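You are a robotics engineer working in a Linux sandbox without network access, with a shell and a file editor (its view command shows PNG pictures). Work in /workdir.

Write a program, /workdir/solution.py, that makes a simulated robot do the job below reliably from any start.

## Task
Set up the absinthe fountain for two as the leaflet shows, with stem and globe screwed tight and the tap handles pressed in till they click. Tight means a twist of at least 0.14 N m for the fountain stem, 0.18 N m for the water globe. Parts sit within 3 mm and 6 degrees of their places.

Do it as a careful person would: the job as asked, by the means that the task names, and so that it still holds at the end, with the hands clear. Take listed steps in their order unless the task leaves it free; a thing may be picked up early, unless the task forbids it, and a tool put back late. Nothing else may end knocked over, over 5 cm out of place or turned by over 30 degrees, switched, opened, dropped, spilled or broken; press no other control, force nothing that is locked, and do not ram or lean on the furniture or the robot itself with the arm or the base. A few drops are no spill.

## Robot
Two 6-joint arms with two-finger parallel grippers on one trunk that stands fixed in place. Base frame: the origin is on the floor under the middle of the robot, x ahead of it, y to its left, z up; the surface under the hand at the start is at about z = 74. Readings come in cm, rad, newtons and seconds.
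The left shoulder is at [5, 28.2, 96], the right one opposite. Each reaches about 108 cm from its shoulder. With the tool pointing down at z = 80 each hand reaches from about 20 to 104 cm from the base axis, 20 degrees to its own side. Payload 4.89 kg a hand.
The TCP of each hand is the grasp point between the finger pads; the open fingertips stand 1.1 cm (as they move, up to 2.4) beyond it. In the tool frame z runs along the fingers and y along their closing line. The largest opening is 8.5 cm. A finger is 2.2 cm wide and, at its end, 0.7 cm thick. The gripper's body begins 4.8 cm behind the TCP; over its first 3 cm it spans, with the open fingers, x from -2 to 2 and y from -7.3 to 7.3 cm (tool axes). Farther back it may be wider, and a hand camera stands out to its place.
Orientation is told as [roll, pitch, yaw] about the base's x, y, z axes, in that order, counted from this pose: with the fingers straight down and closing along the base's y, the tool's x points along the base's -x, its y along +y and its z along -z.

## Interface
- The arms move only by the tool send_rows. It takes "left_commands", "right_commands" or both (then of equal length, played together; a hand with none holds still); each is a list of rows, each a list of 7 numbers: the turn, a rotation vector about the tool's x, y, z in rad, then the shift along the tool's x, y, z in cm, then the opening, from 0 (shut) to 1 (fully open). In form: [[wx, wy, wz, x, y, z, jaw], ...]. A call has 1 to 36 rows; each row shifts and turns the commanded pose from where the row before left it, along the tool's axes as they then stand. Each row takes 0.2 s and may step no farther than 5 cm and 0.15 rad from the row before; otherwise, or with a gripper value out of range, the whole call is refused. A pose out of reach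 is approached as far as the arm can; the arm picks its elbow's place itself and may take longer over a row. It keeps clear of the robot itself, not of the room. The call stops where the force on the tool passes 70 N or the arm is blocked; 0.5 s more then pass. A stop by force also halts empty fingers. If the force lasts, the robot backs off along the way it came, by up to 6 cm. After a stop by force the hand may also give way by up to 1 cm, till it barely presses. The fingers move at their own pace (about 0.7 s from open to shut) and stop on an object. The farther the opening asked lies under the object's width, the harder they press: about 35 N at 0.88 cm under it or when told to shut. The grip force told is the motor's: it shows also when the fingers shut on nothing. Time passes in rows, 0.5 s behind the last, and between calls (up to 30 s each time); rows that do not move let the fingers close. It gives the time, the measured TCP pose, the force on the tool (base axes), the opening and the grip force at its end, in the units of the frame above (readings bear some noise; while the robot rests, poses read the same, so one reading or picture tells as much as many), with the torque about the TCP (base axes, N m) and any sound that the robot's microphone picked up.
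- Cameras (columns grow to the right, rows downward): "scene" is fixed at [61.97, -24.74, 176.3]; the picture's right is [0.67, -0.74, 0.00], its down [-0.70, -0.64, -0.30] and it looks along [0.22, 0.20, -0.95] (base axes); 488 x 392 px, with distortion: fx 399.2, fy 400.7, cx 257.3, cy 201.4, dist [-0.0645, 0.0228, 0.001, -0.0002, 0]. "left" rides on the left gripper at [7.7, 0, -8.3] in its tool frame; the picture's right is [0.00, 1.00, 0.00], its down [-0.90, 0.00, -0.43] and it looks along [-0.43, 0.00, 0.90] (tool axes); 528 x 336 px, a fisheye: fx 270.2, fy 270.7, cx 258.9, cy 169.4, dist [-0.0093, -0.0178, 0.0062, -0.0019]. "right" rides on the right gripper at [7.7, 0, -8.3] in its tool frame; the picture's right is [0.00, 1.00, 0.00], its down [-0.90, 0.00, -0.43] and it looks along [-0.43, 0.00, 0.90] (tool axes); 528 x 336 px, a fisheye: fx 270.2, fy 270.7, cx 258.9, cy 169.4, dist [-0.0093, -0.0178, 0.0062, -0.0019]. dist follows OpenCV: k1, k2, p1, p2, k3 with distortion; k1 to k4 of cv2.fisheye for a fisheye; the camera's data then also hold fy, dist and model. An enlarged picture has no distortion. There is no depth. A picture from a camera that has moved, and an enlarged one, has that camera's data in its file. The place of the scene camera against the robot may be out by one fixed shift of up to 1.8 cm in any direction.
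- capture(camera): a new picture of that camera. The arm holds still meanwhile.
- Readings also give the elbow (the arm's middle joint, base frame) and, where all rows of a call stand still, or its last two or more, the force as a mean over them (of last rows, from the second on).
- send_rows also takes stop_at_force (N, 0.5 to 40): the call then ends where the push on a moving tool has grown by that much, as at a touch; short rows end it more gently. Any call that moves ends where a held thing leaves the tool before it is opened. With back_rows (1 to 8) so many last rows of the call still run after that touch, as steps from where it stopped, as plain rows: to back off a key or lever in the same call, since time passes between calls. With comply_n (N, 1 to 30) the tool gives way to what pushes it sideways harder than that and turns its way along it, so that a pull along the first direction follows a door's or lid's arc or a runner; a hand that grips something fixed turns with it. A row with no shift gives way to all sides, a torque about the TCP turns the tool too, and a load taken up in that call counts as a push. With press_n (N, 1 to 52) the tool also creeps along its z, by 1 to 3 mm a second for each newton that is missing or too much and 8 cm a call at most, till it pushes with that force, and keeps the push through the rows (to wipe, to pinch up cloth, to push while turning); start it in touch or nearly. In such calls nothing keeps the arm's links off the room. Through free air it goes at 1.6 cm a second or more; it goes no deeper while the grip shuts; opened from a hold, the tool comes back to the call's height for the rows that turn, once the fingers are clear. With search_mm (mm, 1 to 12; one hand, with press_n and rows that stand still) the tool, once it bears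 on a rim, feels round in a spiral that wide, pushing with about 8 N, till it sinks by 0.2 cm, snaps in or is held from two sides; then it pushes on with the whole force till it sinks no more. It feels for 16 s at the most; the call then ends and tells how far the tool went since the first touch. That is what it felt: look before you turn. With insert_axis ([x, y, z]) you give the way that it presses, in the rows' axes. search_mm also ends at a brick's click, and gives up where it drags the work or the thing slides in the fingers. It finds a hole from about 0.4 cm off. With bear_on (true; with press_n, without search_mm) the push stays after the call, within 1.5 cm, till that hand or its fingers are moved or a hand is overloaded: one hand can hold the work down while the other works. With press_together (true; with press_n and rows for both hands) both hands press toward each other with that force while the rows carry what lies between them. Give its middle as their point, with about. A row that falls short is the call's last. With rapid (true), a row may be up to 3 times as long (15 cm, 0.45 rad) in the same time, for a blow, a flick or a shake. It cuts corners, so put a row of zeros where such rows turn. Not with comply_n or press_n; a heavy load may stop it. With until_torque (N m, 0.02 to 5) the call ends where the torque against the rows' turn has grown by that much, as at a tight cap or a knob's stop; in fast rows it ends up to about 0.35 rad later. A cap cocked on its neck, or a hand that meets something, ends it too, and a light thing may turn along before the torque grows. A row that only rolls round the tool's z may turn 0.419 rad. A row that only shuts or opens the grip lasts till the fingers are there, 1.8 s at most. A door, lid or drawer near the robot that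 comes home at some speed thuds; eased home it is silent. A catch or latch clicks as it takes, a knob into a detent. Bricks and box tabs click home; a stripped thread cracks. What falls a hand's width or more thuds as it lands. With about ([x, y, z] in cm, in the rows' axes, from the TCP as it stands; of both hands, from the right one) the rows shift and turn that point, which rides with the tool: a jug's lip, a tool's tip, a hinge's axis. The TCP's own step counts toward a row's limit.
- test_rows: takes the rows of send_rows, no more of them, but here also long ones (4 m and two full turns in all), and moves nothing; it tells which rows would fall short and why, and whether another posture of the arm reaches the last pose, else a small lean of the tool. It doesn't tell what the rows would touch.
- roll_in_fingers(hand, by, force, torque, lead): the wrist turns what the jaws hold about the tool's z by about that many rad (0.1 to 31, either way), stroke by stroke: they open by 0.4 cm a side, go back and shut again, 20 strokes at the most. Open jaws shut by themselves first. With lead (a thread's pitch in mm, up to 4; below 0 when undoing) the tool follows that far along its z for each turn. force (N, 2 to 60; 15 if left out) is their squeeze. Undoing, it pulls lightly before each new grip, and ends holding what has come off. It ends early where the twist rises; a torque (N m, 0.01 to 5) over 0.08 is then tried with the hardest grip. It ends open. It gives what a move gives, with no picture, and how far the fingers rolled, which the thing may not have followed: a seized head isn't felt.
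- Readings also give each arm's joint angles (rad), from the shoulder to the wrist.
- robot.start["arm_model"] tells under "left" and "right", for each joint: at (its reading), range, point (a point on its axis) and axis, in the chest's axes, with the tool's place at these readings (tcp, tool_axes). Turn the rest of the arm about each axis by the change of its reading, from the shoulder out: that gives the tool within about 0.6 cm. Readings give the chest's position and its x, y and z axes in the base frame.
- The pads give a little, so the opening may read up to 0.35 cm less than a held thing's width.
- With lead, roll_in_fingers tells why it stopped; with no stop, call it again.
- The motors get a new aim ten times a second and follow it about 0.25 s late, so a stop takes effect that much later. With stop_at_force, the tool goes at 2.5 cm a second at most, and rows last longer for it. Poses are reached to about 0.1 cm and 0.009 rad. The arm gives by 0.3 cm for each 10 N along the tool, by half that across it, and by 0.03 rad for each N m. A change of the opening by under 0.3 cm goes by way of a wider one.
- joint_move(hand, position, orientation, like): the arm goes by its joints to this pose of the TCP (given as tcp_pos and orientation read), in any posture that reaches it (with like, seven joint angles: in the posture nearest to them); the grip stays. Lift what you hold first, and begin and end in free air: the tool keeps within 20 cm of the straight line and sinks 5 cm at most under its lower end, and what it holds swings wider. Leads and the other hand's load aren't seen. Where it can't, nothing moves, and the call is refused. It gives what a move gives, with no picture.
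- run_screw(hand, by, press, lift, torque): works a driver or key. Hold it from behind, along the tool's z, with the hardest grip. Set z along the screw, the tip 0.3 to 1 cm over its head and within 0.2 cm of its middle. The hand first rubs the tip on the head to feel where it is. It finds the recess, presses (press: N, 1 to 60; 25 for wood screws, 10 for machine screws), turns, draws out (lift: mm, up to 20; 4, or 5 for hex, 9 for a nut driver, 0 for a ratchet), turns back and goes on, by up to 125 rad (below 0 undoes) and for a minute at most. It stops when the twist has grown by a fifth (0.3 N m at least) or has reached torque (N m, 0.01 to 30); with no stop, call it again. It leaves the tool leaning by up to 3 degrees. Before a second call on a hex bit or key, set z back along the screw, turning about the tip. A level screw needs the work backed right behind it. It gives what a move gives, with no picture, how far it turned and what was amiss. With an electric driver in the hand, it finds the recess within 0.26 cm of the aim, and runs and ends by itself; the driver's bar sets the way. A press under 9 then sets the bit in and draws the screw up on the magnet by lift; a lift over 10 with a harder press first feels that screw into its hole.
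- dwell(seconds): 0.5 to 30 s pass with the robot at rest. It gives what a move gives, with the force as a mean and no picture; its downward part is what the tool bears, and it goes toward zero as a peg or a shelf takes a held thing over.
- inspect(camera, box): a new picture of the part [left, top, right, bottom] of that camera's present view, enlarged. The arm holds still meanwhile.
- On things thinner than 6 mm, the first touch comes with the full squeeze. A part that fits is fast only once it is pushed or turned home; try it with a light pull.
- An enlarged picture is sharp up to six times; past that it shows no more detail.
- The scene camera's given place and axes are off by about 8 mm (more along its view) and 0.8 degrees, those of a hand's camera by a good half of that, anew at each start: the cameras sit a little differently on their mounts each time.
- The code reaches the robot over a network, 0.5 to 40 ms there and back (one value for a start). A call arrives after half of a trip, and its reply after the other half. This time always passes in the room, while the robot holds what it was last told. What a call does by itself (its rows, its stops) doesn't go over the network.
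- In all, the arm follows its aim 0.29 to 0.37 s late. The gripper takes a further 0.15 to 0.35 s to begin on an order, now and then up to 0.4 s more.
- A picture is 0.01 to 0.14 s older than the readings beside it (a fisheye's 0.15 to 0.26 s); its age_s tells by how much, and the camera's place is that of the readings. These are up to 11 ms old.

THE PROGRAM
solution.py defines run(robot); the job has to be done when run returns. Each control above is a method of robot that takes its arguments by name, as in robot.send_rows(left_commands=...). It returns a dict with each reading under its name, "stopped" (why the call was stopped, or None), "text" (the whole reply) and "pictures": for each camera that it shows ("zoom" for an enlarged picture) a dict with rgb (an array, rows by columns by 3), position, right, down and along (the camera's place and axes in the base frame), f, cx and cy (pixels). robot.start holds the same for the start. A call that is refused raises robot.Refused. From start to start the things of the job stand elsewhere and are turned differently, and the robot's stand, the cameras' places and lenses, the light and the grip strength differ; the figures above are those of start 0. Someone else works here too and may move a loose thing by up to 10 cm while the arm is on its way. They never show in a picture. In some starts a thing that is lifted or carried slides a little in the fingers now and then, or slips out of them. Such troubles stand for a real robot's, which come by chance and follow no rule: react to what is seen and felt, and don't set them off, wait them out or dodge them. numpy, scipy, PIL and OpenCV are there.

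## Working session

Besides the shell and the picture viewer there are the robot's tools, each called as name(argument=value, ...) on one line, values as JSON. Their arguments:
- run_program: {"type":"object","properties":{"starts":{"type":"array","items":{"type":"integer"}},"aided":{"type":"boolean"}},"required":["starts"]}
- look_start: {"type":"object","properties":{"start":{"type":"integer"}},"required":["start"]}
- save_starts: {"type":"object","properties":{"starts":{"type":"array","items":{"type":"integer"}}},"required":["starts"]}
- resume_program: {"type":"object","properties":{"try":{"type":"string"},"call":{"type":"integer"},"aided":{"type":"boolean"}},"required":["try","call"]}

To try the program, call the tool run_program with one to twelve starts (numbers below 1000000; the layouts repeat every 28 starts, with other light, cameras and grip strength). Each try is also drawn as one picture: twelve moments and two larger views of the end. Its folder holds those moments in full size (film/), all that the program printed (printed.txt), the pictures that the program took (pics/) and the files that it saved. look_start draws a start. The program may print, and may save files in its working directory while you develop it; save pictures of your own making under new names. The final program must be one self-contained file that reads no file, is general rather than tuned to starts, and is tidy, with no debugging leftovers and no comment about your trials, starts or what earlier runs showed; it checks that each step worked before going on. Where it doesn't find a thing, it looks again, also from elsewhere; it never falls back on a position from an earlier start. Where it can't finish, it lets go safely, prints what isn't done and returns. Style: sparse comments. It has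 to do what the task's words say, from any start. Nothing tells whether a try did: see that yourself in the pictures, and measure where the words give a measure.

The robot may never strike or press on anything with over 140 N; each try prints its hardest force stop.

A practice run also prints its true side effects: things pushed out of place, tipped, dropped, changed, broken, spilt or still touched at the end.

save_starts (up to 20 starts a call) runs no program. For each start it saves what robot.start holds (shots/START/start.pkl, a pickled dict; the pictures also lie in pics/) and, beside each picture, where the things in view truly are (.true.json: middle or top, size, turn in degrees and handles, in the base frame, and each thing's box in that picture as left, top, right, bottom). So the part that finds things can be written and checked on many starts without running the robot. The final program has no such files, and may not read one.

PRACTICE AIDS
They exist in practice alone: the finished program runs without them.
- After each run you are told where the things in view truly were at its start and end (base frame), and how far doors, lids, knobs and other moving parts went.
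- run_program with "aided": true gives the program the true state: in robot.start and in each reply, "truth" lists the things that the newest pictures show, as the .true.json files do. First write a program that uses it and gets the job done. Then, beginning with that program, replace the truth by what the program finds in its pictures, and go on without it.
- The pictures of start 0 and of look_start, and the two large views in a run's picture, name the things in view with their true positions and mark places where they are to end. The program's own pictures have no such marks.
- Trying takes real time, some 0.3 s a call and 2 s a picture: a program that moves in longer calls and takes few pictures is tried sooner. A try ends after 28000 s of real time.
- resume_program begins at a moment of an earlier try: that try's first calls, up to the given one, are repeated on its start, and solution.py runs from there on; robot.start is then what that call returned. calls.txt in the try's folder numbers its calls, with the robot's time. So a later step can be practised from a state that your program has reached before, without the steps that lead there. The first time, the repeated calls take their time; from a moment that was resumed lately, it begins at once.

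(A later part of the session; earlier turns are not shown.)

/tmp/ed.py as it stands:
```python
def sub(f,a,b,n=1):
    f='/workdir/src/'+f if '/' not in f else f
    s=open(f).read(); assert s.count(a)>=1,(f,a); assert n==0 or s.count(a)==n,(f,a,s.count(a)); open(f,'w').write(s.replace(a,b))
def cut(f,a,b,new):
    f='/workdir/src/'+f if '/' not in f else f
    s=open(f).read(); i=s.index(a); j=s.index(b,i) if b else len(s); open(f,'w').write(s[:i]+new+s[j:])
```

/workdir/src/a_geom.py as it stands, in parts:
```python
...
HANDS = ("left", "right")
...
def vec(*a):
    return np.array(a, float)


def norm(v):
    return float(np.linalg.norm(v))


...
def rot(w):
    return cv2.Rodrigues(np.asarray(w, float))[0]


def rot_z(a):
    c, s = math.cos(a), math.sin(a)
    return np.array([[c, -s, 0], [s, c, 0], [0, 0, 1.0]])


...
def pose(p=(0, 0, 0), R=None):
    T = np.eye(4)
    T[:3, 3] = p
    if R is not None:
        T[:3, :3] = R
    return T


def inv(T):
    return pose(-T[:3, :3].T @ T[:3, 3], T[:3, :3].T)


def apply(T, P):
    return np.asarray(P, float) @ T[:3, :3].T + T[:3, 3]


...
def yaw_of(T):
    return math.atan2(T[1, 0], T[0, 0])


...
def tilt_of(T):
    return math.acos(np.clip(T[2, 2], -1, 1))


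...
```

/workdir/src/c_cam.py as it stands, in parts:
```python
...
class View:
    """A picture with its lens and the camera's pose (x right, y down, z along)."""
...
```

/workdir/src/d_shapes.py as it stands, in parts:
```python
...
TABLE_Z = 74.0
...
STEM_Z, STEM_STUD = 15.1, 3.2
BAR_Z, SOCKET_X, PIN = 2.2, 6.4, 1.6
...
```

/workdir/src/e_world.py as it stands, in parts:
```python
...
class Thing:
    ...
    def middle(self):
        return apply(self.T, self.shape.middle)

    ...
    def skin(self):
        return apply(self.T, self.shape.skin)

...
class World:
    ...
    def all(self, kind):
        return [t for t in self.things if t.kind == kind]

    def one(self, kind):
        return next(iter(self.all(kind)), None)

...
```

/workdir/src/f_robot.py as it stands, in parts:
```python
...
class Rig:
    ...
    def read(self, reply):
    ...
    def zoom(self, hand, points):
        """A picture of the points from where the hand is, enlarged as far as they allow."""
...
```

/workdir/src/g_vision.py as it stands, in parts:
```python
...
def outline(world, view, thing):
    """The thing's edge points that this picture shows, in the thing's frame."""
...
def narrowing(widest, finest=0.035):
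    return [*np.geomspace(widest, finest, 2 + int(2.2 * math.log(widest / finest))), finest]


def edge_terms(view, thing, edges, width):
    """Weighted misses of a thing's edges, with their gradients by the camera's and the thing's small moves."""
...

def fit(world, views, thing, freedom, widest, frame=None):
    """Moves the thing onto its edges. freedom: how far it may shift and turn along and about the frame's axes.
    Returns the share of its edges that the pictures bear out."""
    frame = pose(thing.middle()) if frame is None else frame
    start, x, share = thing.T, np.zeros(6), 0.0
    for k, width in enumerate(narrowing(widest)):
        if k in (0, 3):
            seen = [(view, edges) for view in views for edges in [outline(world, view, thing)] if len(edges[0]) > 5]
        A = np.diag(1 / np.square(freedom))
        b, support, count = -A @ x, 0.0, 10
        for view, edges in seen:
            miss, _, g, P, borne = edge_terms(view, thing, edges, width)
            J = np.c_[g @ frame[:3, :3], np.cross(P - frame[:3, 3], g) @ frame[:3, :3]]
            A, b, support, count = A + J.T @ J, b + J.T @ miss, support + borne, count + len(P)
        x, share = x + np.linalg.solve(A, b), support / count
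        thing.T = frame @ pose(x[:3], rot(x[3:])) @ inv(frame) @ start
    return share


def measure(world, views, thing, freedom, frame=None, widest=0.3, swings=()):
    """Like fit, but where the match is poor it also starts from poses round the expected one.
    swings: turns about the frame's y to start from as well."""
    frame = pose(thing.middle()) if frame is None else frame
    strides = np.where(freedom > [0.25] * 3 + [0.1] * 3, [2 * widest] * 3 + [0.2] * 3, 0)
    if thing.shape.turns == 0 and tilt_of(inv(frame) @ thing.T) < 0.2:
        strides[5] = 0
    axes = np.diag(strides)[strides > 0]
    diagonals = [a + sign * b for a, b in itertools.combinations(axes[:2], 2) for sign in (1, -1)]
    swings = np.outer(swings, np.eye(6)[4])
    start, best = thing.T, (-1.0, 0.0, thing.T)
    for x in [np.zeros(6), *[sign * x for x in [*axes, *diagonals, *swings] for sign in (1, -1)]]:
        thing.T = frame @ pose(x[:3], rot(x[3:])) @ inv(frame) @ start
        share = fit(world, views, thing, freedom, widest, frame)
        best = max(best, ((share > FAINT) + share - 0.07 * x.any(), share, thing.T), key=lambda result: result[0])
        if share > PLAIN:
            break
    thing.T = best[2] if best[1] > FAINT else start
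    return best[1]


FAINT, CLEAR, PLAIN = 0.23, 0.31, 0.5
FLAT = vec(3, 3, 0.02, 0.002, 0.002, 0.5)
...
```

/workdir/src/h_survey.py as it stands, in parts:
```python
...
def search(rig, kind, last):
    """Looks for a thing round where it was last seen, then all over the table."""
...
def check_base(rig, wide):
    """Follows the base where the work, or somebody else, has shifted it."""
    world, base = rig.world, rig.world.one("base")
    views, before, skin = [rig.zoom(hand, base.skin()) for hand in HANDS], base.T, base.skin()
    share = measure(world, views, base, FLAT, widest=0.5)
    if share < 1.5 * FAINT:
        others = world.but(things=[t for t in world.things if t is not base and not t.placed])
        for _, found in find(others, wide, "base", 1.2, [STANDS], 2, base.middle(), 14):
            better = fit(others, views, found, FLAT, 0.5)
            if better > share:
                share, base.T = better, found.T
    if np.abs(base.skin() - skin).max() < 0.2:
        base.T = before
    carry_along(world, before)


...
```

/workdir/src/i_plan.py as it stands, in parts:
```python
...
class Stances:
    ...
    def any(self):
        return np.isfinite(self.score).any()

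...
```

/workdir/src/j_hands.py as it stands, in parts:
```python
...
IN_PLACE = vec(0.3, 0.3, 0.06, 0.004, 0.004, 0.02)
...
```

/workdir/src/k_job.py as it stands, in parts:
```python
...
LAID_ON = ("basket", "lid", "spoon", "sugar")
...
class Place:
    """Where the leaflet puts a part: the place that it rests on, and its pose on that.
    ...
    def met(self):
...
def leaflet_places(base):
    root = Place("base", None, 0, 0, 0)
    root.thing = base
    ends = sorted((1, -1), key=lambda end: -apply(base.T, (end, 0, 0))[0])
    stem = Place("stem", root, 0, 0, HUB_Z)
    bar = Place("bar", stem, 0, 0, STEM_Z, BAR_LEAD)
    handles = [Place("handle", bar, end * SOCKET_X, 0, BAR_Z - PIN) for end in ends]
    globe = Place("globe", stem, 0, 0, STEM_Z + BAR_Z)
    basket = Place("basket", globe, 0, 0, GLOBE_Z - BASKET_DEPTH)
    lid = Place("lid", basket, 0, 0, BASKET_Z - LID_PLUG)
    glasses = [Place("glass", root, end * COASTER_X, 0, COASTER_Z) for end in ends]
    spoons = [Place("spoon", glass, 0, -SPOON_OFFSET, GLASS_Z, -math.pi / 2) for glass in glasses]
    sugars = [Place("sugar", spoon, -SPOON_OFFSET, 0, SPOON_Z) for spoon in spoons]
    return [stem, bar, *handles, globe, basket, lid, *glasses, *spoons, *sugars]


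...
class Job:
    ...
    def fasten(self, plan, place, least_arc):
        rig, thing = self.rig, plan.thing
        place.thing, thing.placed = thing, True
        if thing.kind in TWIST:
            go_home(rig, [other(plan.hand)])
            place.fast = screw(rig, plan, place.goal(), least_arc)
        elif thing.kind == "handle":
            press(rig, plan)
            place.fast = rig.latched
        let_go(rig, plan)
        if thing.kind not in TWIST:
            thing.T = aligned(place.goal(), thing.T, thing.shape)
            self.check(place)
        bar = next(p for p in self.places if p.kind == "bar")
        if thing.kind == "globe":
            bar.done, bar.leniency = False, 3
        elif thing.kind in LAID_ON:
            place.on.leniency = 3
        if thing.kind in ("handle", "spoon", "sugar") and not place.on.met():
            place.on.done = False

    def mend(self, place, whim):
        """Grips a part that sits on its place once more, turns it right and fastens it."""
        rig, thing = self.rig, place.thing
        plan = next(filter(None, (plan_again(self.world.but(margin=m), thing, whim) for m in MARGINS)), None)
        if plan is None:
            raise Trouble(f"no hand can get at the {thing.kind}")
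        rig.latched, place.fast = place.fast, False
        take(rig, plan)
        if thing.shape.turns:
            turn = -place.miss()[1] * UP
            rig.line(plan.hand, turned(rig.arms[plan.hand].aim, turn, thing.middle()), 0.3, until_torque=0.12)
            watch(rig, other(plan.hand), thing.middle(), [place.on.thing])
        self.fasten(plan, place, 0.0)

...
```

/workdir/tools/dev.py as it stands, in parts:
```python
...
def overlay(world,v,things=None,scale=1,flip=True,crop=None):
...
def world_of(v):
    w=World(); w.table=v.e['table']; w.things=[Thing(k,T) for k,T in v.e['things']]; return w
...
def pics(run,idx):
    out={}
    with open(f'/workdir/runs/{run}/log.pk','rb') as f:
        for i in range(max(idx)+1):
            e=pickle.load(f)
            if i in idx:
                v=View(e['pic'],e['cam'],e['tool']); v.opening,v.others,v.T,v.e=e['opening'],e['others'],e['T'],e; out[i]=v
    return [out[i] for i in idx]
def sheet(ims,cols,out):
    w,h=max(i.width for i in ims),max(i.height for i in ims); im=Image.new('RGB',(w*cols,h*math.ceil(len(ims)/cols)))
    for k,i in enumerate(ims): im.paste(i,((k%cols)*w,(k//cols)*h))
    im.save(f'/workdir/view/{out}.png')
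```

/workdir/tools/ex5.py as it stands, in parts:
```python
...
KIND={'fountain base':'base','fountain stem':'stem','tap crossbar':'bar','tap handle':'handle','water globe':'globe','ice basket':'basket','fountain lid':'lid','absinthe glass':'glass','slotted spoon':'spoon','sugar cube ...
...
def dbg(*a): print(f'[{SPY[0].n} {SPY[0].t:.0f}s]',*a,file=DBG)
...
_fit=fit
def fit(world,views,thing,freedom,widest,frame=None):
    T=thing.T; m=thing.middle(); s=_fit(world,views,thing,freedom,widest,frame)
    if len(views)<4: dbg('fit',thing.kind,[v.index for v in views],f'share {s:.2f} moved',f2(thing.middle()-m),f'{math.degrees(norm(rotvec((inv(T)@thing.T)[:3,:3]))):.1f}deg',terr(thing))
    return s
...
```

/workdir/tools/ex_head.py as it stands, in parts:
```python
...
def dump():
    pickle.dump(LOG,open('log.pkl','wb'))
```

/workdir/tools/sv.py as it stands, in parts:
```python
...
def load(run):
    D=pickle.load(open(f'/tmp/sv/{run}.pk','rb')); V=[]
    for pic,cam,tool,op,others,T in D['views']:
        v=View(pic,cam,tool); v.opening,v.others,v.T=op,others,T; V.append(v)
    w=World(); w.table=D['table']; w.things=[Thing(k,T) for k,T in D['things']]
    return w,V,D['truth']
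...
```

View /workdir/runs/014_start1/film.png

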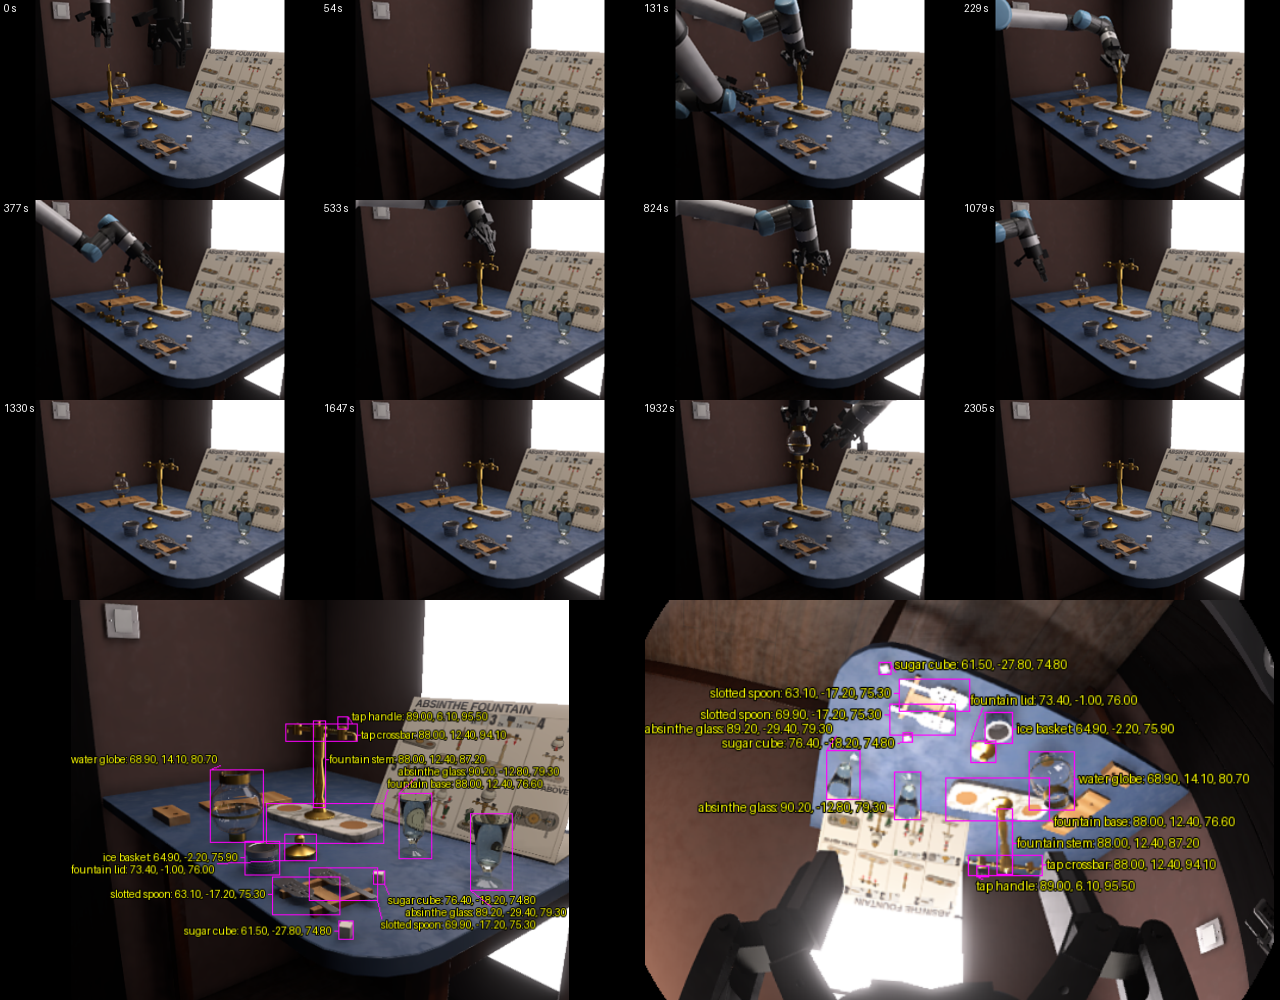

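```bash
cd /workdir; cat > /tmp/g3.py <<'E'
import re,sys,itertools
run,a,b=sys.argv[1],int(sys.argv[2]),int(sys.argv[3])
L=[l for l in open(f'/workdir/runs/{run}/dbg.txt') if l[0]=='[' and a<=int(l[1:].split()[0])<=b]
last=None
for k,g in itertools.groupby(L,key=lambda l:(l.split()[0],l.split()[2],l.split()[3] if ' fit ' in l else l)):
    g=list(g); l=g[0]
    if ' fit ' in l:
        sh=[float(re.search(r'share ([\d.]+)',x)[1]) for x in g]; sc=[s-(0.07 if i else 0)+(s>0.23) for i,s in enumerate(sh)]; l=g[sc.index(max(sc))]
        print(re.sub(r', ',' ',l.strip().replace(' fit','')).replace('share ','').replace('moved','mv'),f'({len(g)})')
    elif '  . ' in l: last=l
    elif '< bed' in l:
        m=re.search(r'(\[[-\d., ]+\]) F (\[.*?\])',last); print(l.split()[0],'bed',l.split()[-1],m[1].replace(',',''),m[2].replace(',',''))
    elif re.search('PLAN|TROUBLE|CHECK|DOUBT',l): print(l.strip()[:150])
E
python /tmp/g3.py 014_start1 614 741; python /tmp/g3.py 014_start2 282 440 | cut -c1-130
```

```text
[614 1826s] base [210 211] 0.45 mv [0.14 -0.08 -0.0] 0.1deg err [0.02 0.09 -0.09] yaw -1 tilt 0.3/0 (11)
[614 1826s] PLAN globe left pitch 46  hold 0 True at [88.2, 46.5, 80.8] wall 2200 cpu 283
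[616 1834s] globe [212] 0.49 mv [-0.12 -0.31 0.01] 1.1deg err [0.06 -0.09 0.07] yaw 0 tilt 0.1/0 (9)
[624 1856s] globe [213 214] 0.46 mv [0.04 -0.13 0.05] 0.5deg err [0.01 -0.11 0.06] yaw 0 tilt 0.5/0 (17)
[624 1856s] stem [213 214] 0.56 mv [0.05 0.19 0.01] 0.1deg err [-0.05 0.34 -0.11] yaw 0 tilt 0.1/0 (1)
[629 1863s] globe [215 216] 0.46 mv [-0.0 -0.0 0.0] 0.2deg err [0.06 -0.11 0.11] yaw 0 tilt 0.5/1 (17)
[629 1863s] stem [215 216] 0.58 mv [0.0 0.06 0.0] 0.0deg err [-0.05 0.4 -0.1] yaw 0 tilt 0.1/0 (1)
[634 bed 1.15 [87.44 12.35 110.09] [0.3 -0.7 -2.5]
[637 1874s] globe [217 218] 0.47 mv [0.01 0.0 -0.0] 0.1deg err [-0.0 -0.16 0.07] yaw 0 tilt 0.5/1 (17)
[637 1874s] stem [217 218] 0.57 mv [-0.0 -0.01 -0.01] 0.0deg err [-0.05 0.39 -0.11] yaw 0 tilt 0.2/0 (1)
[642 bed 1.163 [87.57 12.37 110.1] [-0.1 0.0 -1.8]
[648 bed 1.128 [87.39 12.49 110.07] [0.6 0.4 -2.3]
[654 bed 1.138 [87.56 12.2 110.08] [-0.1 0.4 -1.6]
[663 bed 1.148 [87.45 12.59 110.09] [-1.1 0.0 -2.0]
[668 bed 1.144 [87.3 12.28 110.08] [-0.5 -0.3 -0.9]
[671 1921s] globe [219 220] 0.46 mv [-0.01 -0.01 0.01] 0.1deg err [0.0 -0.14 0.06] yaw 0 tilt 0.6/1 (17)
[671 1921s] stem [219 220] 0.59 mv [0.0 0.01 -0.02] 0.0deg err [-0.05 0.4 -0.13] yaw 0 tilt 0.2/0 (1)
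[676 bed 1.149 [87.69 12.6 110.07] [-0.6 0.1 -2.0]
[682 bed 1.17 [87.42 12.4 110.09] [0.3 -0.3 -2.4]
[691 bed 1.154 [87.39 12.11 110.07] [0.9 -0.4 -1.7]
[697 bed 1.16 [87.46 12.67 110.08] [0.0 0.0 -2.4]
[704 bed 1.154 [87.34 12.23 110.07] [-0.5 -0.4 -2.9]
[707 1970s] globe [221 222] 0.46 mv [-0.0 -0.01 0.01] 0.2deg err [0.04 -0.13 0.06] yaw 0 tilt 0.5/1 (17)
[707 1970s] stem [221 222] 0.57 mv [-0.0 0.01 -0.02] 0.0deg err [-0.05 0.41 -0.15] yaw 0 tilt 0.2/0 (1)
[712 bed 1.186 [87.76 12.74 110.08] [-1.0 -1.0 -2.7]
[718 bed 1.176 [87.25 12.34 110.07] [0.2 0.9 -2.9]
[725 bed 1.18 [87.64 12.27 110.07] [-0.8 0.3 -0.9]
[731 bed 1.196 [87.59 12.79 110.09] [-0.1 0.1 -3.1]
[740 bed 1.19 [87.52 12.2 110.08] [-0.2 -0.6 -2.2]
[741 2019s] TROUBLE globe the globe does not go down onto its place
[282 721s] base [101 102] 0.56 mv [-0.09 -0.0 -0.01] 0.1deg err [-0.06 -0.01 -0.05] yaw -0 tilt 0.1/0 (1)
[282 721s] PLAN globe left pitch 46  hold 0 True at [106.5, 30.6, 80.8] wall 1124 cpu 163
[284 739s] globe [103] 0.44 mv [-0.14 -0.14 0.01] 2.5deg err [0.08 0.05 0.08] yaw 0 tilt 0.1/0 (9)
[292 759s] globe [104 105] 0.46 mv [-0.02 -0.11 0.04] 0.4deg err [0.01 -0.07 0.05] yaw 0 tilt 0.9/1 (17)
[292 759s] stem [104 105] 0.60 mv [0.04 0.2 -0.01] 0.1deg err [0.07 0.18 -0.12] yaw 0 tilt 0.0/0 (1)
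[296 764s] globe [106 107] 0.47 mv [0.0 0.0 0.0] 0.1deg err [-0.03 -0.05 0.06] yaw 0 tilt 0.6/0 (17)
[296 764s] stem [106 107] 0.62 mv [-0.0 0.07 -0.02] 0.1deg err [0.07 0.26 -0.13] yaw 0 tilt 0.0/0 (1)
[302 bed 1.172 [87.59 8.02 110.09] [-0.9 -0.7 -2.4]
[305 775s] globe [108 109] 0.46 mv [-0.01 0.0 -0.01] 0.2deg err [-0.07 -0.04 0.05] yaw 0 tilt 0.5/0 (17)
[305 775s] stem [108 109] 0.62 mv [-0.0 0.04 -0.02] 0.1deg err [0.06 0.29 -0.16] yaw 0 tilt 0.1/0 (1)
[309 bed 1.211 [87.59 7.98 110.11] [-0.6 -0.2 -1.6]
[315 bed 1.198 [87.32 7.95 110.09] [-0.5 0.4 -2.4]
[321 bed 1.211 [87.64 7.84 110.11] [-0.1 0.4 -1.9]
[326 bed 1.21 [87.61 8.06 110.11] [0.5 0.0 -2.3]
[331 bed 1.201 [87.42 7.91 110.1] [0.3 0.5 -1.8]
[334 813s] globe [110 111] 0.46 mv [-0.01 -0.0 -0.0] 0.2deg err [-0.05 -0.02 0.06] yaw 0 tilt 0.3/0 (17)
[334 813s] stem [110 111] 0.62 mv [-0.01 0.05 -0.02] 0.0deg err [0.06 0.35 -0.18] yaw 0 tilt 0.1/0 (1)
[341 bed 1.221 [87.73 8.16 110.1] [-0.7 -1.0 -1.9]
[347 bed 1.235 [87.31 8.03 110.11] [-0.7 -0.6 -2.4]
[354 bed 1.24 [87.8 7.95 110.12] [-1.0 -1.2 -1.8]
[360 bed 1.229 [87.61 8.29 110.11] [0.2 0.4 -2.6]
[366 bed 1.223 [87.42 7.81 110.1] [-0.4 0.1 -2.1]
[369 857s] globe [112 113] 0.45 mv [-0.03 -0.02 0.01] 0.2deg err [-0.01 -0.05 0.08] yaw 0 tilt 0.2/1 (17)
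[369 857s] stem [112 113] 0.62 mv [0.0 0.03 -0.02] 0.0deg err [0.06 0.38 -0.2] yaw 0 tilt 0.1/0 (1)
[376 bed 1.274 [87.79 8.22 110.12] [-0.1 0.2 -2.4]
[382 bed 1.252 [87.31 8.08 110.1] [0.0 -0.4 -2.2]
[387 bed 1.274 [87.79 7.9 110.12] [-0.8 0.4 -2.0]
[392 bed 1.274 [87.45 8.42 110.12] [-0.4 -1.2 -2.1]
[398 bed 1.276 [87.41 7.78 110.12] [1.1 0.4 -2.2]
[399 899s] TROUBLE globe the globe does not go down onto its place
[404 914s] globe [114 115] 0.46 mv [-0.01 -0.02 0.03] 0.3deg err [-0.03 -0.1 0.1] yaw 0 tilt 0.1/0 (17)
[415 936s] base [118 119] 0.57 mv [-0.02 -0.08 -0.01] 0.0deg err [0.0 -0.08 -0.05] yaw -0 tilt 0.1/0 (1)
[415 936s] PLAN globe left pitch 38  hold 0 True at [71.1, 14.0, 80.9] wall 1426 cpu 177
[417 942s] globe [120] 0.61 mv [0.02 0.03 0.0] 0.8deg err [-0.03 -0.1 0.22] yaw 0 tilt 0.1/0 (1)
[425 961s] globe [121 122] 0.39 mv [0.11 0.07 -0.46] 0.4deg err [-0.04 -0.03 0.22] yaw 0 tilt 0.5/0 (17)
[425 961s] stem [121 122] 0.52 mv [0.0 -0.4 0.02] 0.1deg err [0.06 -0.02 -0.18] yaw 0 tilt 0.2/0 (1)
[428 965s] globe [123 124] 0.48 mv [-0.01 -0.05 0.0] 0.2deg err [-0.07 -0.02 0.12] yaw 0 tilt 0.3/1 (17)
[428 965s] stem [123 124] 0.54 mv [-0.01 0.01 -0.02] 0.1deg err [0.05 -0.01 -0.2] yaw 0 tilt 0.3/0 (1)
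[434 bed 0.7 [87.46 7.52 110.18] [-0.7 0.0 -2.3]
```

```bash
cd /workdir; cat > /tmp/g4.py <<'E'
import re,sys,itertools,glob,numpy as np,collections
R=collections.defaultdict(list)
for f in sorted(sum((glob.glob(f'/workdir/runs/{r}_start*/dbg.txt') for r in sys.argv[1:]),[])):
    L=[l for l in open(f) if l[0]=='[']; cur=None
    for k,g in itertools.groupby(L,key=lambda l:(l.split()[0],l.split()[2],l.split()[3] if ' fit ' in l else l)):
        g=list(g); l=g[0]
        if 'PLAN' in l: cur=dict(kind=l.split()[3],beds=0,fits=[],call=l.split()[0][1:],run=f[14:-8]); R[cur['kind']].append(cur)
        elif cur and ' fit ' in l and not cur['beds'] and 'err' in l:
            sh=[float(re.search(r'share ([\d.]+)',x)[1]) for x in g]; sc=[s-(0.07 if i else 0)+(s>0.23) for i,s in enumerate(sh)]; l=g[sc.index(max(sc))]
            cur['fits'].append(np.array(eval(re.search(r'err (\[.*?\])',l)[1])))
        elif cur and '< bed' in l: cur['beds']+=1
for k,v in R.items():
    print(k,' '.join(f"{np.linalg.norm((c['fits'][-2]-c['fits'][-1])[:2]):.2f}/{c['beds']}" for c in v if c['beds'] and len(c['fits'])>1))
E
python /tmp/g4.py 013 014; grep -h -A1 "PLAN globe.*True" runs/01[34]_start*/dbg.txt -H | grep PLAN | sed 's/runs.//; s/.dbg.txt//' | cut -c1-60
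```

```text
stem 0.06/1 0.07/1 0.07/1 0.09/1 0.22/1 0.08/1 0.04/1 0.04/1 0.06/1
bar 0.08/1 0.10/1 0.13/1 0.03/1 0.23/2 0.17/2 0.05/1 0.03/1 0.19/2
handle 0.08/1 0.10/1 0.06/1 0.06/1 0.06/1 0.10/1 0.13/1 0.09/1 0.10/1 0.06/1 0.02/1 0.08/1 0.02/1 0.04/1 0.02/1 0.06/1
globe 0.19/1 0.07/1 0.05/1 0.07/1 0.52/16 0.57/16 0.33/16 0.12/1 0.46/16 0.27/11 0.08/1 0.08/1
basket 0.03/1 0.06/1 0.08/1 0.05/1 0.09/1 0.11/1 0.14/1 0.05/1
lid 0.09/1 0.31/1 0.10/1 0.05/1 0.21/1 0.04/1 0.08/1 0.06/1
glass 0.17/2 0.11/2 0.08/2 0.05/1 0.09/1 0.06/2 0.05/1 0.05/1 0.04/1 0.05/1 0.02/3 0.10/1 0.11/1 0.16/1 0.11/2 0.07/2 0.13/2 0.11/1
spoon 0.25/1 0.11/1 0.09/1 0.02/1 0.05/1 0.03/2 0.10/3 0.14/1 0.09/1 0.17/1 0.04/1 0.04/1 0.08/1 0.11/2 0.08/1 0.10/1 0.09/1 0.03/2
sugar 0.18/1 0.06/3 0.05/1 0.09/1 0.08/1 0.08/1 0.05/1 0.05/1 0.09/1 0.19/2 0.15/2 0.01/1 0.06/2 0.18/1 0.06/2 0.13/1 0.16/1
013_start0:[256 616s] PLAN globe left pitch 70  hold 0 True 
013_start10:[310 758s] PLAN globe right pitch 38  hold 0 Tru
013_start17:[280 664s] PLAN globe left pitch 38  hold 0 True
013_start17:[305 737s] PLAN globe left pitch 38  hold 0 True
013_start4:[267 636s] PLAN globe right pitch 38  hold 0 True
014_start1:[614 1826s] PLAN globe left pitch 46  hold 0 True
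014_start1:[757 2058s] PLAN globe left pitch 54  hold 0 True
014_start2:[282 721s] PLAN globe left pitch 46  hold 0 True 
014_start2:[415 936s] PLAN globe left pitch 38  hold 0 True 
014_start3:[232 522s] PLAN globe left pitch 54  hold 0 True 
014_start3:[368 740s] PLAN globe left pitch 54  hold 0 True 
014_start5:[332 769s] PLAN globe left pitch 38  hold 0 True 
014_start7:[264 591s] PLAN globe left pitch 38  hold 0 True 
```

```bash
cd /workdir; export OMP_NUM_THREADS=1; python - <<'E'
exec(open('/tmp/ed.py').read())
cut('g_vision.py','def fit(','FAINT, CLEAR','''def move(things, starts, frame, x):
    """Shifts and turns things from their starting poses, along and about the frame's axes."""
    for thing, T in zip(things, starts):
        thing.T = frame @ pose(x[:3], rot(x[3:])) @ inv(frame) @ T


def fit(world, views, thing, freedom, widest, frame=None, company=()):
    """Moves the thing, and its company with it, onto its edges. freedom: how far it may shift and turn along and
    about the frame's axes. Returns the share of the edges that the pictures bear out."""
    frame, things = pose(thing.middle()) if frame is None else frame, [thing, *company]
    starts, x, share = [t.T for t in things], np.zeros(6), 0.0
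    for k, width in enumerate(narrowing(widest)):
        if k in (0, 3):
            seen = [(view, t, edges) for view in views for t in things for edges in [outline(world, view, t)]
                    if len(edges[0]) > 5]
        A = np.diag(1 / np.square(freedom))
        b, support, count = -A @ x, 0.0, 10
        for view, t, edges in seen:
            miss, _, g, P, borne = edge_terms(view, t, edges, width)
            J = np.c_[g @ frame[:3, :3], np.cross(P - frame[:3, 3], g) @ frame[:3, :3]]
            A, b, support, count = A + J.T @ J, b + J.T @ miss, support + borne, count + len(P)
        x, share = x + np.linalg.solve(A, b), support / count
        move(things, starts, frame, x)
    return share


def measure(world, views, thing, freedom, frame=None, widest=0.3, swings=(), company=()):
    """Like fit, but where the match is poor it also starts from poses round the expected one.
    swings: turns about the frame's y to start from as well."""
    frame, things = pose(thing.middle()) if frame is None else frame, [thing, *company]
    strides = np.where(freedom > [0.25] * 3 + [0.1] * 3, [2 * widest] * 3 + [0.2] * 3, 0)
    if thing.shape.turns == 0 and tilt_of(inv(frame) @ thing.T) < 0.2:
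        strides[5] = 0
    axes = np.diag(strides)[strides > 0]
    diagonals = [a + sign * b for a, b in itertools.combinations(axes[:2], 2) for sign in (1, -1)]
    swings = np.outer(swings, np.eye(6)[4])
    starts = [t.T for t in things]
    best = 0.0, 0.0, starts
    for x in [np.zeros(6), *[sign * x for x in [*axes, *diagonals, *swings] for sign in (1, -1)]]:
        move(things, starts, frame, x)
        share = fit(world, views, thing, freedom, widest, frame, company)
        if share > FAINT and share - 0.07 * x.any() > best[0]:
            best = share - 0.07 * x.any(), share, [t.T for t in things]
        if share > PLAIN:
            break
    for t, T in zip(things, best[2]):
        t.T = T
    return best[1]


''')
sub('/workdir/tools/ex5.py','def fit(world,views,thing,freedom,widest,frame=None):','def fit(world,views,thing,freedom,widest,frame=None,company=()):')
sub('/workdir/tools/ex5.py','_fit(world,views,thing,freedom,widest,frame)','_fit(world,views,thing,freedom,widest,frame,company)')
sub('/workdir/tools/fake.py','def fit(world,views,thing,freedom,widest,frame=None):','def fit(world,views,thing,freedom,widest,frame=None,company=()):')
E
sed -n '/^def pics/,/^def sheet/p' tools/dev.py
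cat > /tmp/x2.py <<'E'
exec(open('/workdir/tools/dev.py').read())
import re,os
C='/tmp/globe_cases.pk'
if not os.path.exists(C):
    cases=[]
    for f in sorted(glob.glob('/workdir/runs/01[34]_start*/dbg.txt')):
        run=f.split('/')[-2]; on=False
        for l in open(f):
            if 'PLAN' in l: on='PLAN globe' in l and 'True' in l; k=0
            m=re.search(r'fit stem \[(\d+), (\d+)\]',l)
            if on and m: cases.append((run,[int(m[1]),int(m[2])])); on=False
    out=[]
    for run,idx in cases:
        V=pics(run,idx); out.append((run,idx,[v.e for v in V]))
    pickle.dump(out,open(C,'wb'))
def mk(e):
    v=View(e['pic'],e['cam'],e['tool']); v.opening,v.others,v.T,v.e=e['opening'],e['others'],e['T'],e; return v
ims=[]
for run,idx,E in pickle.load(open(C,'rb')):
    V=[mk(e) for e in E]; tr={KIND.get(u['name']):np.array(u['centre']) for u in E[1]['truth']+E[0]['truth']}
    res=[]
    for mode in ('none','stem','bar','joint'):
        w=world_of(V[0]); s,g,bar,base=w.one('stem'),w.one('globe'),w.one('bar'),w.one('base')
        fit(w,V,g,vec(.2,.2,.2,.01,.01,.01),0.2)
        comp=[base,bar]+[h for h in w.all('handle') if h.T[2,3]>90]
        sh=0 if mode=='none' else measure(w,V,bar if mode=='bar' else s,IN_PLACE,widest=0.2,company=comp if mode=='joint' else ())
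        p=bar.T[:3,3] if mode=='bar' else apply(s.T,(0,0,17))
        e=(p-tr.get('stem',tr.get('bar')))[:2]-(g.middle()-tr['globe'])[:2]; res.append(f'{mode} {norm(e):.2f} ({sh:.2f})')
    print(run,idx,*res)
    if len(ims)<6 and run[:3]=='014': ims+=[overlay(w,v).resize((400,400)) for v in V]
sheet(ims,6,'globe_sup')
E
timeout 500 python /tmp/x2.py
```

```text
def pics(run,idx):
    out={}
    with open(f'/workdir/runs/{run}/log.pk','rb') as f:
        for i in range(max(idx)+1):
            e=pickle.load(f)
            if i in idx:
                v=View(e['pic'],e['cam'],e['tool']); v.opening,v.others,v.T,v.e=e['opening'],e['others'],e['T'],e; out[i]=v
    return [out[i] for i in idx]
def sheet(ims,cols,out):
013_start0 [82, 83] none 0.04 (0.00) stem 0.16 (0.44) bar 0.05 (0.57) joint 0.06 (0.47)
013_start10 [100, 101] none 2.19 (0.00) stem 2.07 (0.45) bar 2.16 (0.46) joint 2.02 (0.50)
013_start17 [86, 87] none 3.47 (0.00) stem 3.71 (0.60) bar 3.58 (0.44) joint 3.47 (0.41)
013_start17 [95, 96] none 0.23 (0.00) stem 0.32 (0.63) bar 0.07 (0.45) joint 0.03 (0.46)
013_start4 [86, 87] none 0.14 (0.00) stem 0.04 (0.52) bar 0.06 (0.62) joint 0.09 (0.57)
014_start1 [213, 214] none 0.28 (0.00) stem 0.47 (0.56) bar 0.08 (0.46) joint 0.08 (0.46)
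014_start1 [230, 231] none 0.60 (0.00) stem 0.55 (0.50) bar 0.17 (0.40) joint 0.28 (0.41)
014_start2 [104, 105] none 0.05 (0.00) stem 0.26 (0.60) bar 0.04 (0.43) joint 0.19 (0.43)
014_start2 [121, 122] none 0.49 (0.00) stem 0.19 (0.52) bar 0.14 (0.50) joint 0.26 (0.51)
014_start3 [72, 73] none 0.17 (0.00) stem 0.25 (0.57) bar 0.04 (0.41) joint 0.19 (0.42)
014_start3 [89, 90] none 0.54 (0.00) stem 0.24 (0.53) bar 0.07 (0.42) joint 0.55 (0.41)
014_start5 [104, 105] none 0.08 (0.00) stem 0.10 (0.45) bar 0.06 (0.46) joint 0.06 (0.42)
014_start7 [74, 75] none 0.30 (0.00) stem 0.08 (0.50) bar 0.05 (0.59) joint 0.26 (0.54)
```

```bash
cd /workdir; export OMP_NUM_THREADS=1; python - <<'E'
exec(open('/tmp/ed.py').read())
cut('g_vision.py','def move(','FAINT, CLEAR','''def fit(world, views, thing, freedom, widest, frame=None):
    """Moves the thing onto its edges. freedom: how far it may shift and turn along and about the frame's axes.
    Returns the share of its edges that the pictures bear out."""
    frame = pose(thing.middle()) if frame is None else frame
    start, x, share = thing.T, np.zeros(6), 0.0
    for k, width in enumerate(narrowing(widest)):
        if k in (0, 3):
            seen = [(view, edges) for view in views for edges in [outline(world, view, thing)] if len(edges[0]) > 5]
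        A = np.diag(1 / np.square(freedom))
        b, support, count = -A @ x, 0.0, 10
        for view, edges in seen:
            miss, _, g, P, borne = edge_terms(view, thing, edges, width)
            J = np.c_[g @ frame[:3, :3], np.cross(P - frame[:3, 3], g) @ frame[:3, :3]]
            A, b, support, count = A + J.T @ J, b + J.T @ miss, support + borne, count + len(P)
        x, share = x + np.linalg.solve(A, b), support / count
        thing.T = frame @ pose(x[:3], rot(x[3:])) @ inv(frame) @ start
    return share


def measure(world, views, thing, freedom, frame=None, widest=0.3, swings=()):
    """Like fit, but where the match is poor it also starts from poses round the expected one.
    swings: turns about the frame's y to start from as well."""
    frame = pose(thing.middle()) if frame is None else frame
    strides = np.where(freedom > [0.25] * 3 + [0.1] * 3, [2 * widest] * 3 + [0.2] * 3, 0)
    if thing.shape.turns == 0 and tilt_of(inv(frame) @ thing.T) < 0.2:
        strides[5] = 0
    axes = np.diag(strides)[strides > 0]
    diagonals = [a + sign * b for a, b in itertools.combinations(axes[:2], 2) for sign in (1, -1)]
    swings = np.outer(swings, np.eye(6)[4])
    start, best = thing.T, (0.0, 0.0, thing.T)
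    for x in [np.zeros(6), *[sign * x for x in [*axes, *diagonals, *swings] for sign in (1, -1)]]:
        thing.T = frame @ pose(x[:3], rot(x[3:])) @ inv(frame) @ start
        share = fit(world, views, thing, freedom, widest, frame)
        if share > FAINT and share - 0.07 * x.any() > best[0]:
            best = share - 0.07 * x.any(), share, thing.T
        if share > PLAIN:
            break
    thing.T = best[2]
    return best[1]


''')
sub('/workdir/tools/ex5.py',',company=()):','):')
sub('/workdir/tools/ex5.py','widest,frame,company)','widest,frame)')
sub('/workdir/tools/fake.py',',company=()):','):')
sub('k_job.py','globe = Place("globe", stem, 0, 0, STEM_Z + BAR_Z)','globe = Place("globe", bar, 0, 0, BAR_Z)')
cut('k_job.py','''        bar = next(p for p in self.places if p.kind == "bar")''','    def mend','''        if thing.kind in (*LAID_ON, "globe"):
            place.on.leniency = 3
        if thing.kind == "globe" or (thing.kind in ("handle", "spoon", "sugar") and not place.on.met()):
            place.on.done = False

''')
sub('h_survey.py','''    views, before, skin = [rig.zoom(hand, base.skin()) for hand in HANDS], base.T, base.skin()
''','''    views, before = [rig.zoom(hand, base.skin()) for hand in HANDS], base.T
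    level = base.T = pose((*before[:2, 3], TABLE_Z), rot_z(yaw_of(before)))
''')
sub('h_survey.py','''    if np.abs(base.skin() - skin).max() < 0.2:
        base.T = before
''','''    if np.abs(base.skin() - apply(level, base.shape.skin)).max() < 0.2:
        base.T = level
''')
E
W=190 /tmp/show.sh 014_start1 241 248; echo; W=190 /tmp/show.sh 014_start2 172 179; echo;  W=190 /tmp/show.sh 014_start2 542 549; echo; W=190 /tmp/show.sh 013_start10 169 176; for r in 014_start1 014_start2 013_start10; do python /tmp/g3.py $r 0 900 | grep -A3 PLAN | awk '/PLAN/{k=$4; n=0; next} $3==k {n++; if(n==2) print $1,$3,$6,$8,$9,$10,$11}' | tr '\n' ';'; echo; done
```

```text
[241 577s] PLAN handle left pitch 22 hold 0 True at [71.9 28.0 75.9] wall 959 cpu 92
[242 584s] . l 20 [71.21 24.36 85.17] F [0.2 0.4 0.2] T [0.01 0.02 -0.02] w 2.43 0.1 
[244 588s] . l 16 f4 [71.77 27.11 79.23] F [-0.1 0.2 -0.1] T [0.0 0.0 -0.01] w 2.43 0.0 
[245 590s] . l 3 [71.91 27.26 79.03] F [0.0 0.2 0.0] T [0.0 0.0 -0.02] w 2.43 0.1 
[246 591s] . l 1 [71.91 27.26 79.03] F [-0.1 -0.1 -0.1] T [0.0 0.0 0.01] w 0.61 39.8 
[247 594s] . l 9 f12 [71.9 27.29 81.55] F [0.0 -0.2 -0.4] T [-0.01 0.0 0.01] w 0.61 40.8 
[247 594s] > put
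[248 597s] . l 34 [79.92 25.97 90.82] F [0.5 0.3 -0.2] T [-0.01 0.0 0.04] w 0.0 34.0 S 15 the held thing left the tool; 
[248 597s] TROUBLE handle the handle slipped out of the fingers
[248 597s] > doubt
[248 597s] < DOUBT handle [79.4 25.9 87.7] err [7.5 -1.95 11.76] yaw -81 tilt 21.5/0

[172 413s] PLAN handle left pitch 38 hold 0 True at [68.7 27.0 75.9] wall 670 cpu 67
[173 419s] . l 25 [69.77 22.17 84.38] F [0.0 0.1 -0.2] T [0.01 0.01 0.01] w 2.42 0.0 
[175 423s] . l 16 f4 [69.16 26.11 79.14] F [0.1 0.2 -0.0] T [0.01 0.03 0.01] w 2.42 0.1 
[176 425s] . l 3 [69.17 26.31 78.87] F [0.6 0.1 0.3] T [-0.01 0.02 0.02] w 2.42 0.1 
[177 426s] . l 1 [69.17 26.31 78.87] F [0.1 -0.1 -0.4] T [0.02 -0.01 0.01] w 0.6 37.4 
[178 428s] . l 9 f12 [69.16 26.31 81.41] F [-0.0 0.1 -0.1] T [-0.01 -0.03 0.04] w 0.6 37.0 
[178 428s] > put
[179 434s] . l 36 [77.54 7.0 97.11] F [0.7 0.2 -1.2] T [0.0 0.04 0.01] w 0.0 30.2 S 27 the held thing left the tool; .. heard: thud stopped in row 27 (left hand): the held thing left the too
[179 434s] TROUBLE handle the handle slipped out of the fingers
[179 434s] > doubt
[179 434s] < DOUBT handle [76.5 6.7 94.2] err [7.64 -20.34 18.31] yaw 22 tilt 30.9/0

[542 1259s] PLAN lid left pitch 62 flip hold 0 True at [100.7 1.9 76.0] wall 1983 cpu 191
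[543 1270s] . l 33 [97.8 8.53 81.31] F [0.2 -0.3 -0.4] T [-0.03 0.01 0.01] w 3.41 0.1 
[545 1273s] . l 15 f4 [99.88 3.24 78.52] F [-0.1 0.0 0.1] T [0.03 0.01 0.01] w 3.41 0.0 
[546 1275s] . l 3 [100.11 2.92 78.36] F [0.1 -0.2 0.1] T [-0.01 0.04 0.01] w 3.41 0.1 
[547 1277s] . l 1 [100.11 2.92 78.36] F [0.1 -0.1 0.1] T [-0.02 0.01 -0.02] w 1.76 39.0 
[548 1279s] . l 9 f12 [100.21 2.97 80.93] F [-0.2 -0.2 -0.6] T [-0.02 -0.02 0.02] w 1.76 38.3 
[548 1279s] > put
[549 1283s] . l 36 [92.98 23.3 84.59] F [0.3 -0.4 -0.4] T [0.0 0.01 0.02] w 1.07 0.1 S 10 the held thing left the tool; 
[549 1283s] TROUBLE lid the lid slipped out of the fingers
[549 1283s] > doubt
[549 1283s] < DOUBT lid [93.3 22.4 82.3] err [-7.15 20.52 6.26] yaw 0 tilt 0.4/0

[169 413s] PLAN handle left pitch 22 hold 0 True at [70.1 9.5 75.9] wall 623 cpu 73
[170 418s] . l 18 [66.99 10.68 85.54] F [-0.2 -0.4 -0.0] T [-0.01 0.0 0.03] w 2.44 0.2 
[172 422s] . l 16 f4 [69.45 9.94 79.22] F [0.1 -0.0 0.2] T [-0.01 0.03 0.01] w 2.44 0.1 
[173 423s] . l 3 [69.47 9.75 79.03] F [0.4 0.1 0.3] T [0.03 0.0 -0.02] w 2.44 0.0 
[174 425s] . l 1 [69.47 9.75 79.03] F [-0.2 0.1 0.2] T [0.05 0.0 -0.01] w 0.6 32.3 
[175 427s] . l 9 f12 [69.35 9.86 81.5] F [-0.0 0.1 -0.3] T [-0.03 -0.02 -0.02] w 0.6 32.6 
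[175 427s] > put
[176 430s] . l 22 [74.81 5.99 101.91] F [0.1 0.7 0.4] T [0.02 -0.01 0.01] w 0.0 25.2 S 12 the held thing left the tool; .. heard: thud stopped in row 12 (left hand): the held thing left the 
[176 430s] TROUBLE handle the handle slipped out of the fingers
[176 430s] > doubt
[176 430s] < DOUBT handle [74.9 5.4 98.8] err [4.79 -4.11 22.89] yaw -56 tilt 1.6/0
[48 stem 0.56 [0.15 -0.05 -0.19] 0.2deg;[170 bar 0.49 [0.1 0.09 0.05] 0.1deg;[216 handle 0.47 [-0.08 -0.06 -0.19] 2.4deg;[624 globe 0.46 [0.04 -0.13 0.05] 0.5deg;[770 globe 0.42 [0.09 0.02 -0.06] 0.2deg;
[48 stem 0.63 [-0.01 -0.05 0.07] 0.1deg;[142 bar 0.51 [-0.04 0.06 0.11] 0.4deg;[208 handle 0.44 [0.05 -0.07 0.08] 2.4deg;[292 globe 0.46 [-0.02 -0.11 0.04] 0.4deg;[425 globe 0.39 [0.11 0.07 -0.46] 0.4deg;[521 basket 0.53 [-0.01 -0.03 0.09] 0.2deg;[578 lid 0.52 [0.01 0.04 0.1] 0.8deg;[607 glass 0.52 [0.11 0.07 0.05] 0.9deg;[638 glass 0.54 [-0.2 0.12 0.15] 0.9deg;[665 spoon 0.51 [-0.12 0.05 0.01] 1.8deg;[692 spoon 0.53 [0.04 0.06 0.03] 0.9deg;[724 sugar 0.57 [-0.03 -0.03 0.08] 2.0deg;[761 sugar 0.57 [0.05 -0.02 0.14] 2.3deg;[796 sugar 0.51 [-0.07 0.07 0.1] 0.4deg;
[47 stem 0.61 [0.03 -0.05 -0.11] 0.1deg;[139 bar 0.61 [-0.02 0.06 0.06] 0.3deg;[206 handle 0.47 [0.04 -0.04 -0.14] 1.8deg;[242 bar 0.58 [-0.04 -0.1 0.02] 0.2deg;[259 handle 0.48 [0.02 0.08 0.06] 1.5deg;[290 globe 0.60 [0.06 -0.05 -0.35] 8.7deg;[321 globe 0.47 [-0.09 0.57 0.03] 4.0deg;[436 basket 0.50 [0.05 -0.04 0.04] 0.7deg;[467 lid 0.61 [0.0 0.03 0.03] 0.4deg;[498 glass 0.54 [0.09 -0.07 0.1] 1.5deg;[533 glass 0.59 [-0.01 0.07 0.02] 0.9deg;[562 glass 0.50 [-0.03 0.06 0.11] 0.4deg;[592 spoon 0.58 [-0.23 0.05 -0.07] 2.3deg;[621 spoon 0.39 [-0.13 0.07 0.08] 0.4deg;[648 sugar 0.49 [0.04 0.08 0.05] 2.9deg;[678 sugar 0.53 [-0.09 -0.08 0.1] 2.3deg;
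```

```bash
cd /workdir && ls && wc -l src/*.py && cat tools/mk.sh && ls tools && ls runs 2>/dev/null | tail -30; nproc; free -g
```

```text
__pycache__
pics
runs
shots
solution.py
src
start0
tools
view
   123 src/a_geom.py
   106 src/b_kin.py
   154 src/c_cam.py
   217 src/d_shapes.py
   212 src/e_world.py
   131 src/f_robot.py
   288 src/g_vision.py
   211 src/h_survey.py
   248 src/i_plan.py
   275 src/j_hands.py
   311 src/k_job.py
  2276 total
#!/bin/bash
cd /workdir; cat src/*.py tools/ex5.py $1 > solution.py; python3 -m py_compile solution.py && wc -l solution.py
dev.py
ex2.py
ex3.py
ex4.py
ex5.py
ex_head.py
fake.py
mk.sh
mkworlds.py
mont.py
moves.py
pl1.py
pl3.py
refine.py
sheet.py
sv.py
svcache.py
track.py
truth.py
worlds.pk
009_start0
009_start8
010_start1
010_start10
010_start11
010_start14
010_start17
010_start2
010_start3
010_start4
010_start6
010_start8
011_start14
011_start3
011_start7
012_start0
012_start10
012_start11
012_start17
012_start4
012_start6
013_start0
013_start10
013_start17
013_start4
014_start1
014_start2
014_start3
014_start5
014_start7
2
               total        used        free      shared  buff/cache   available
Mem:               3           0           2           0           0           3
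Swap:              0           0           0
```

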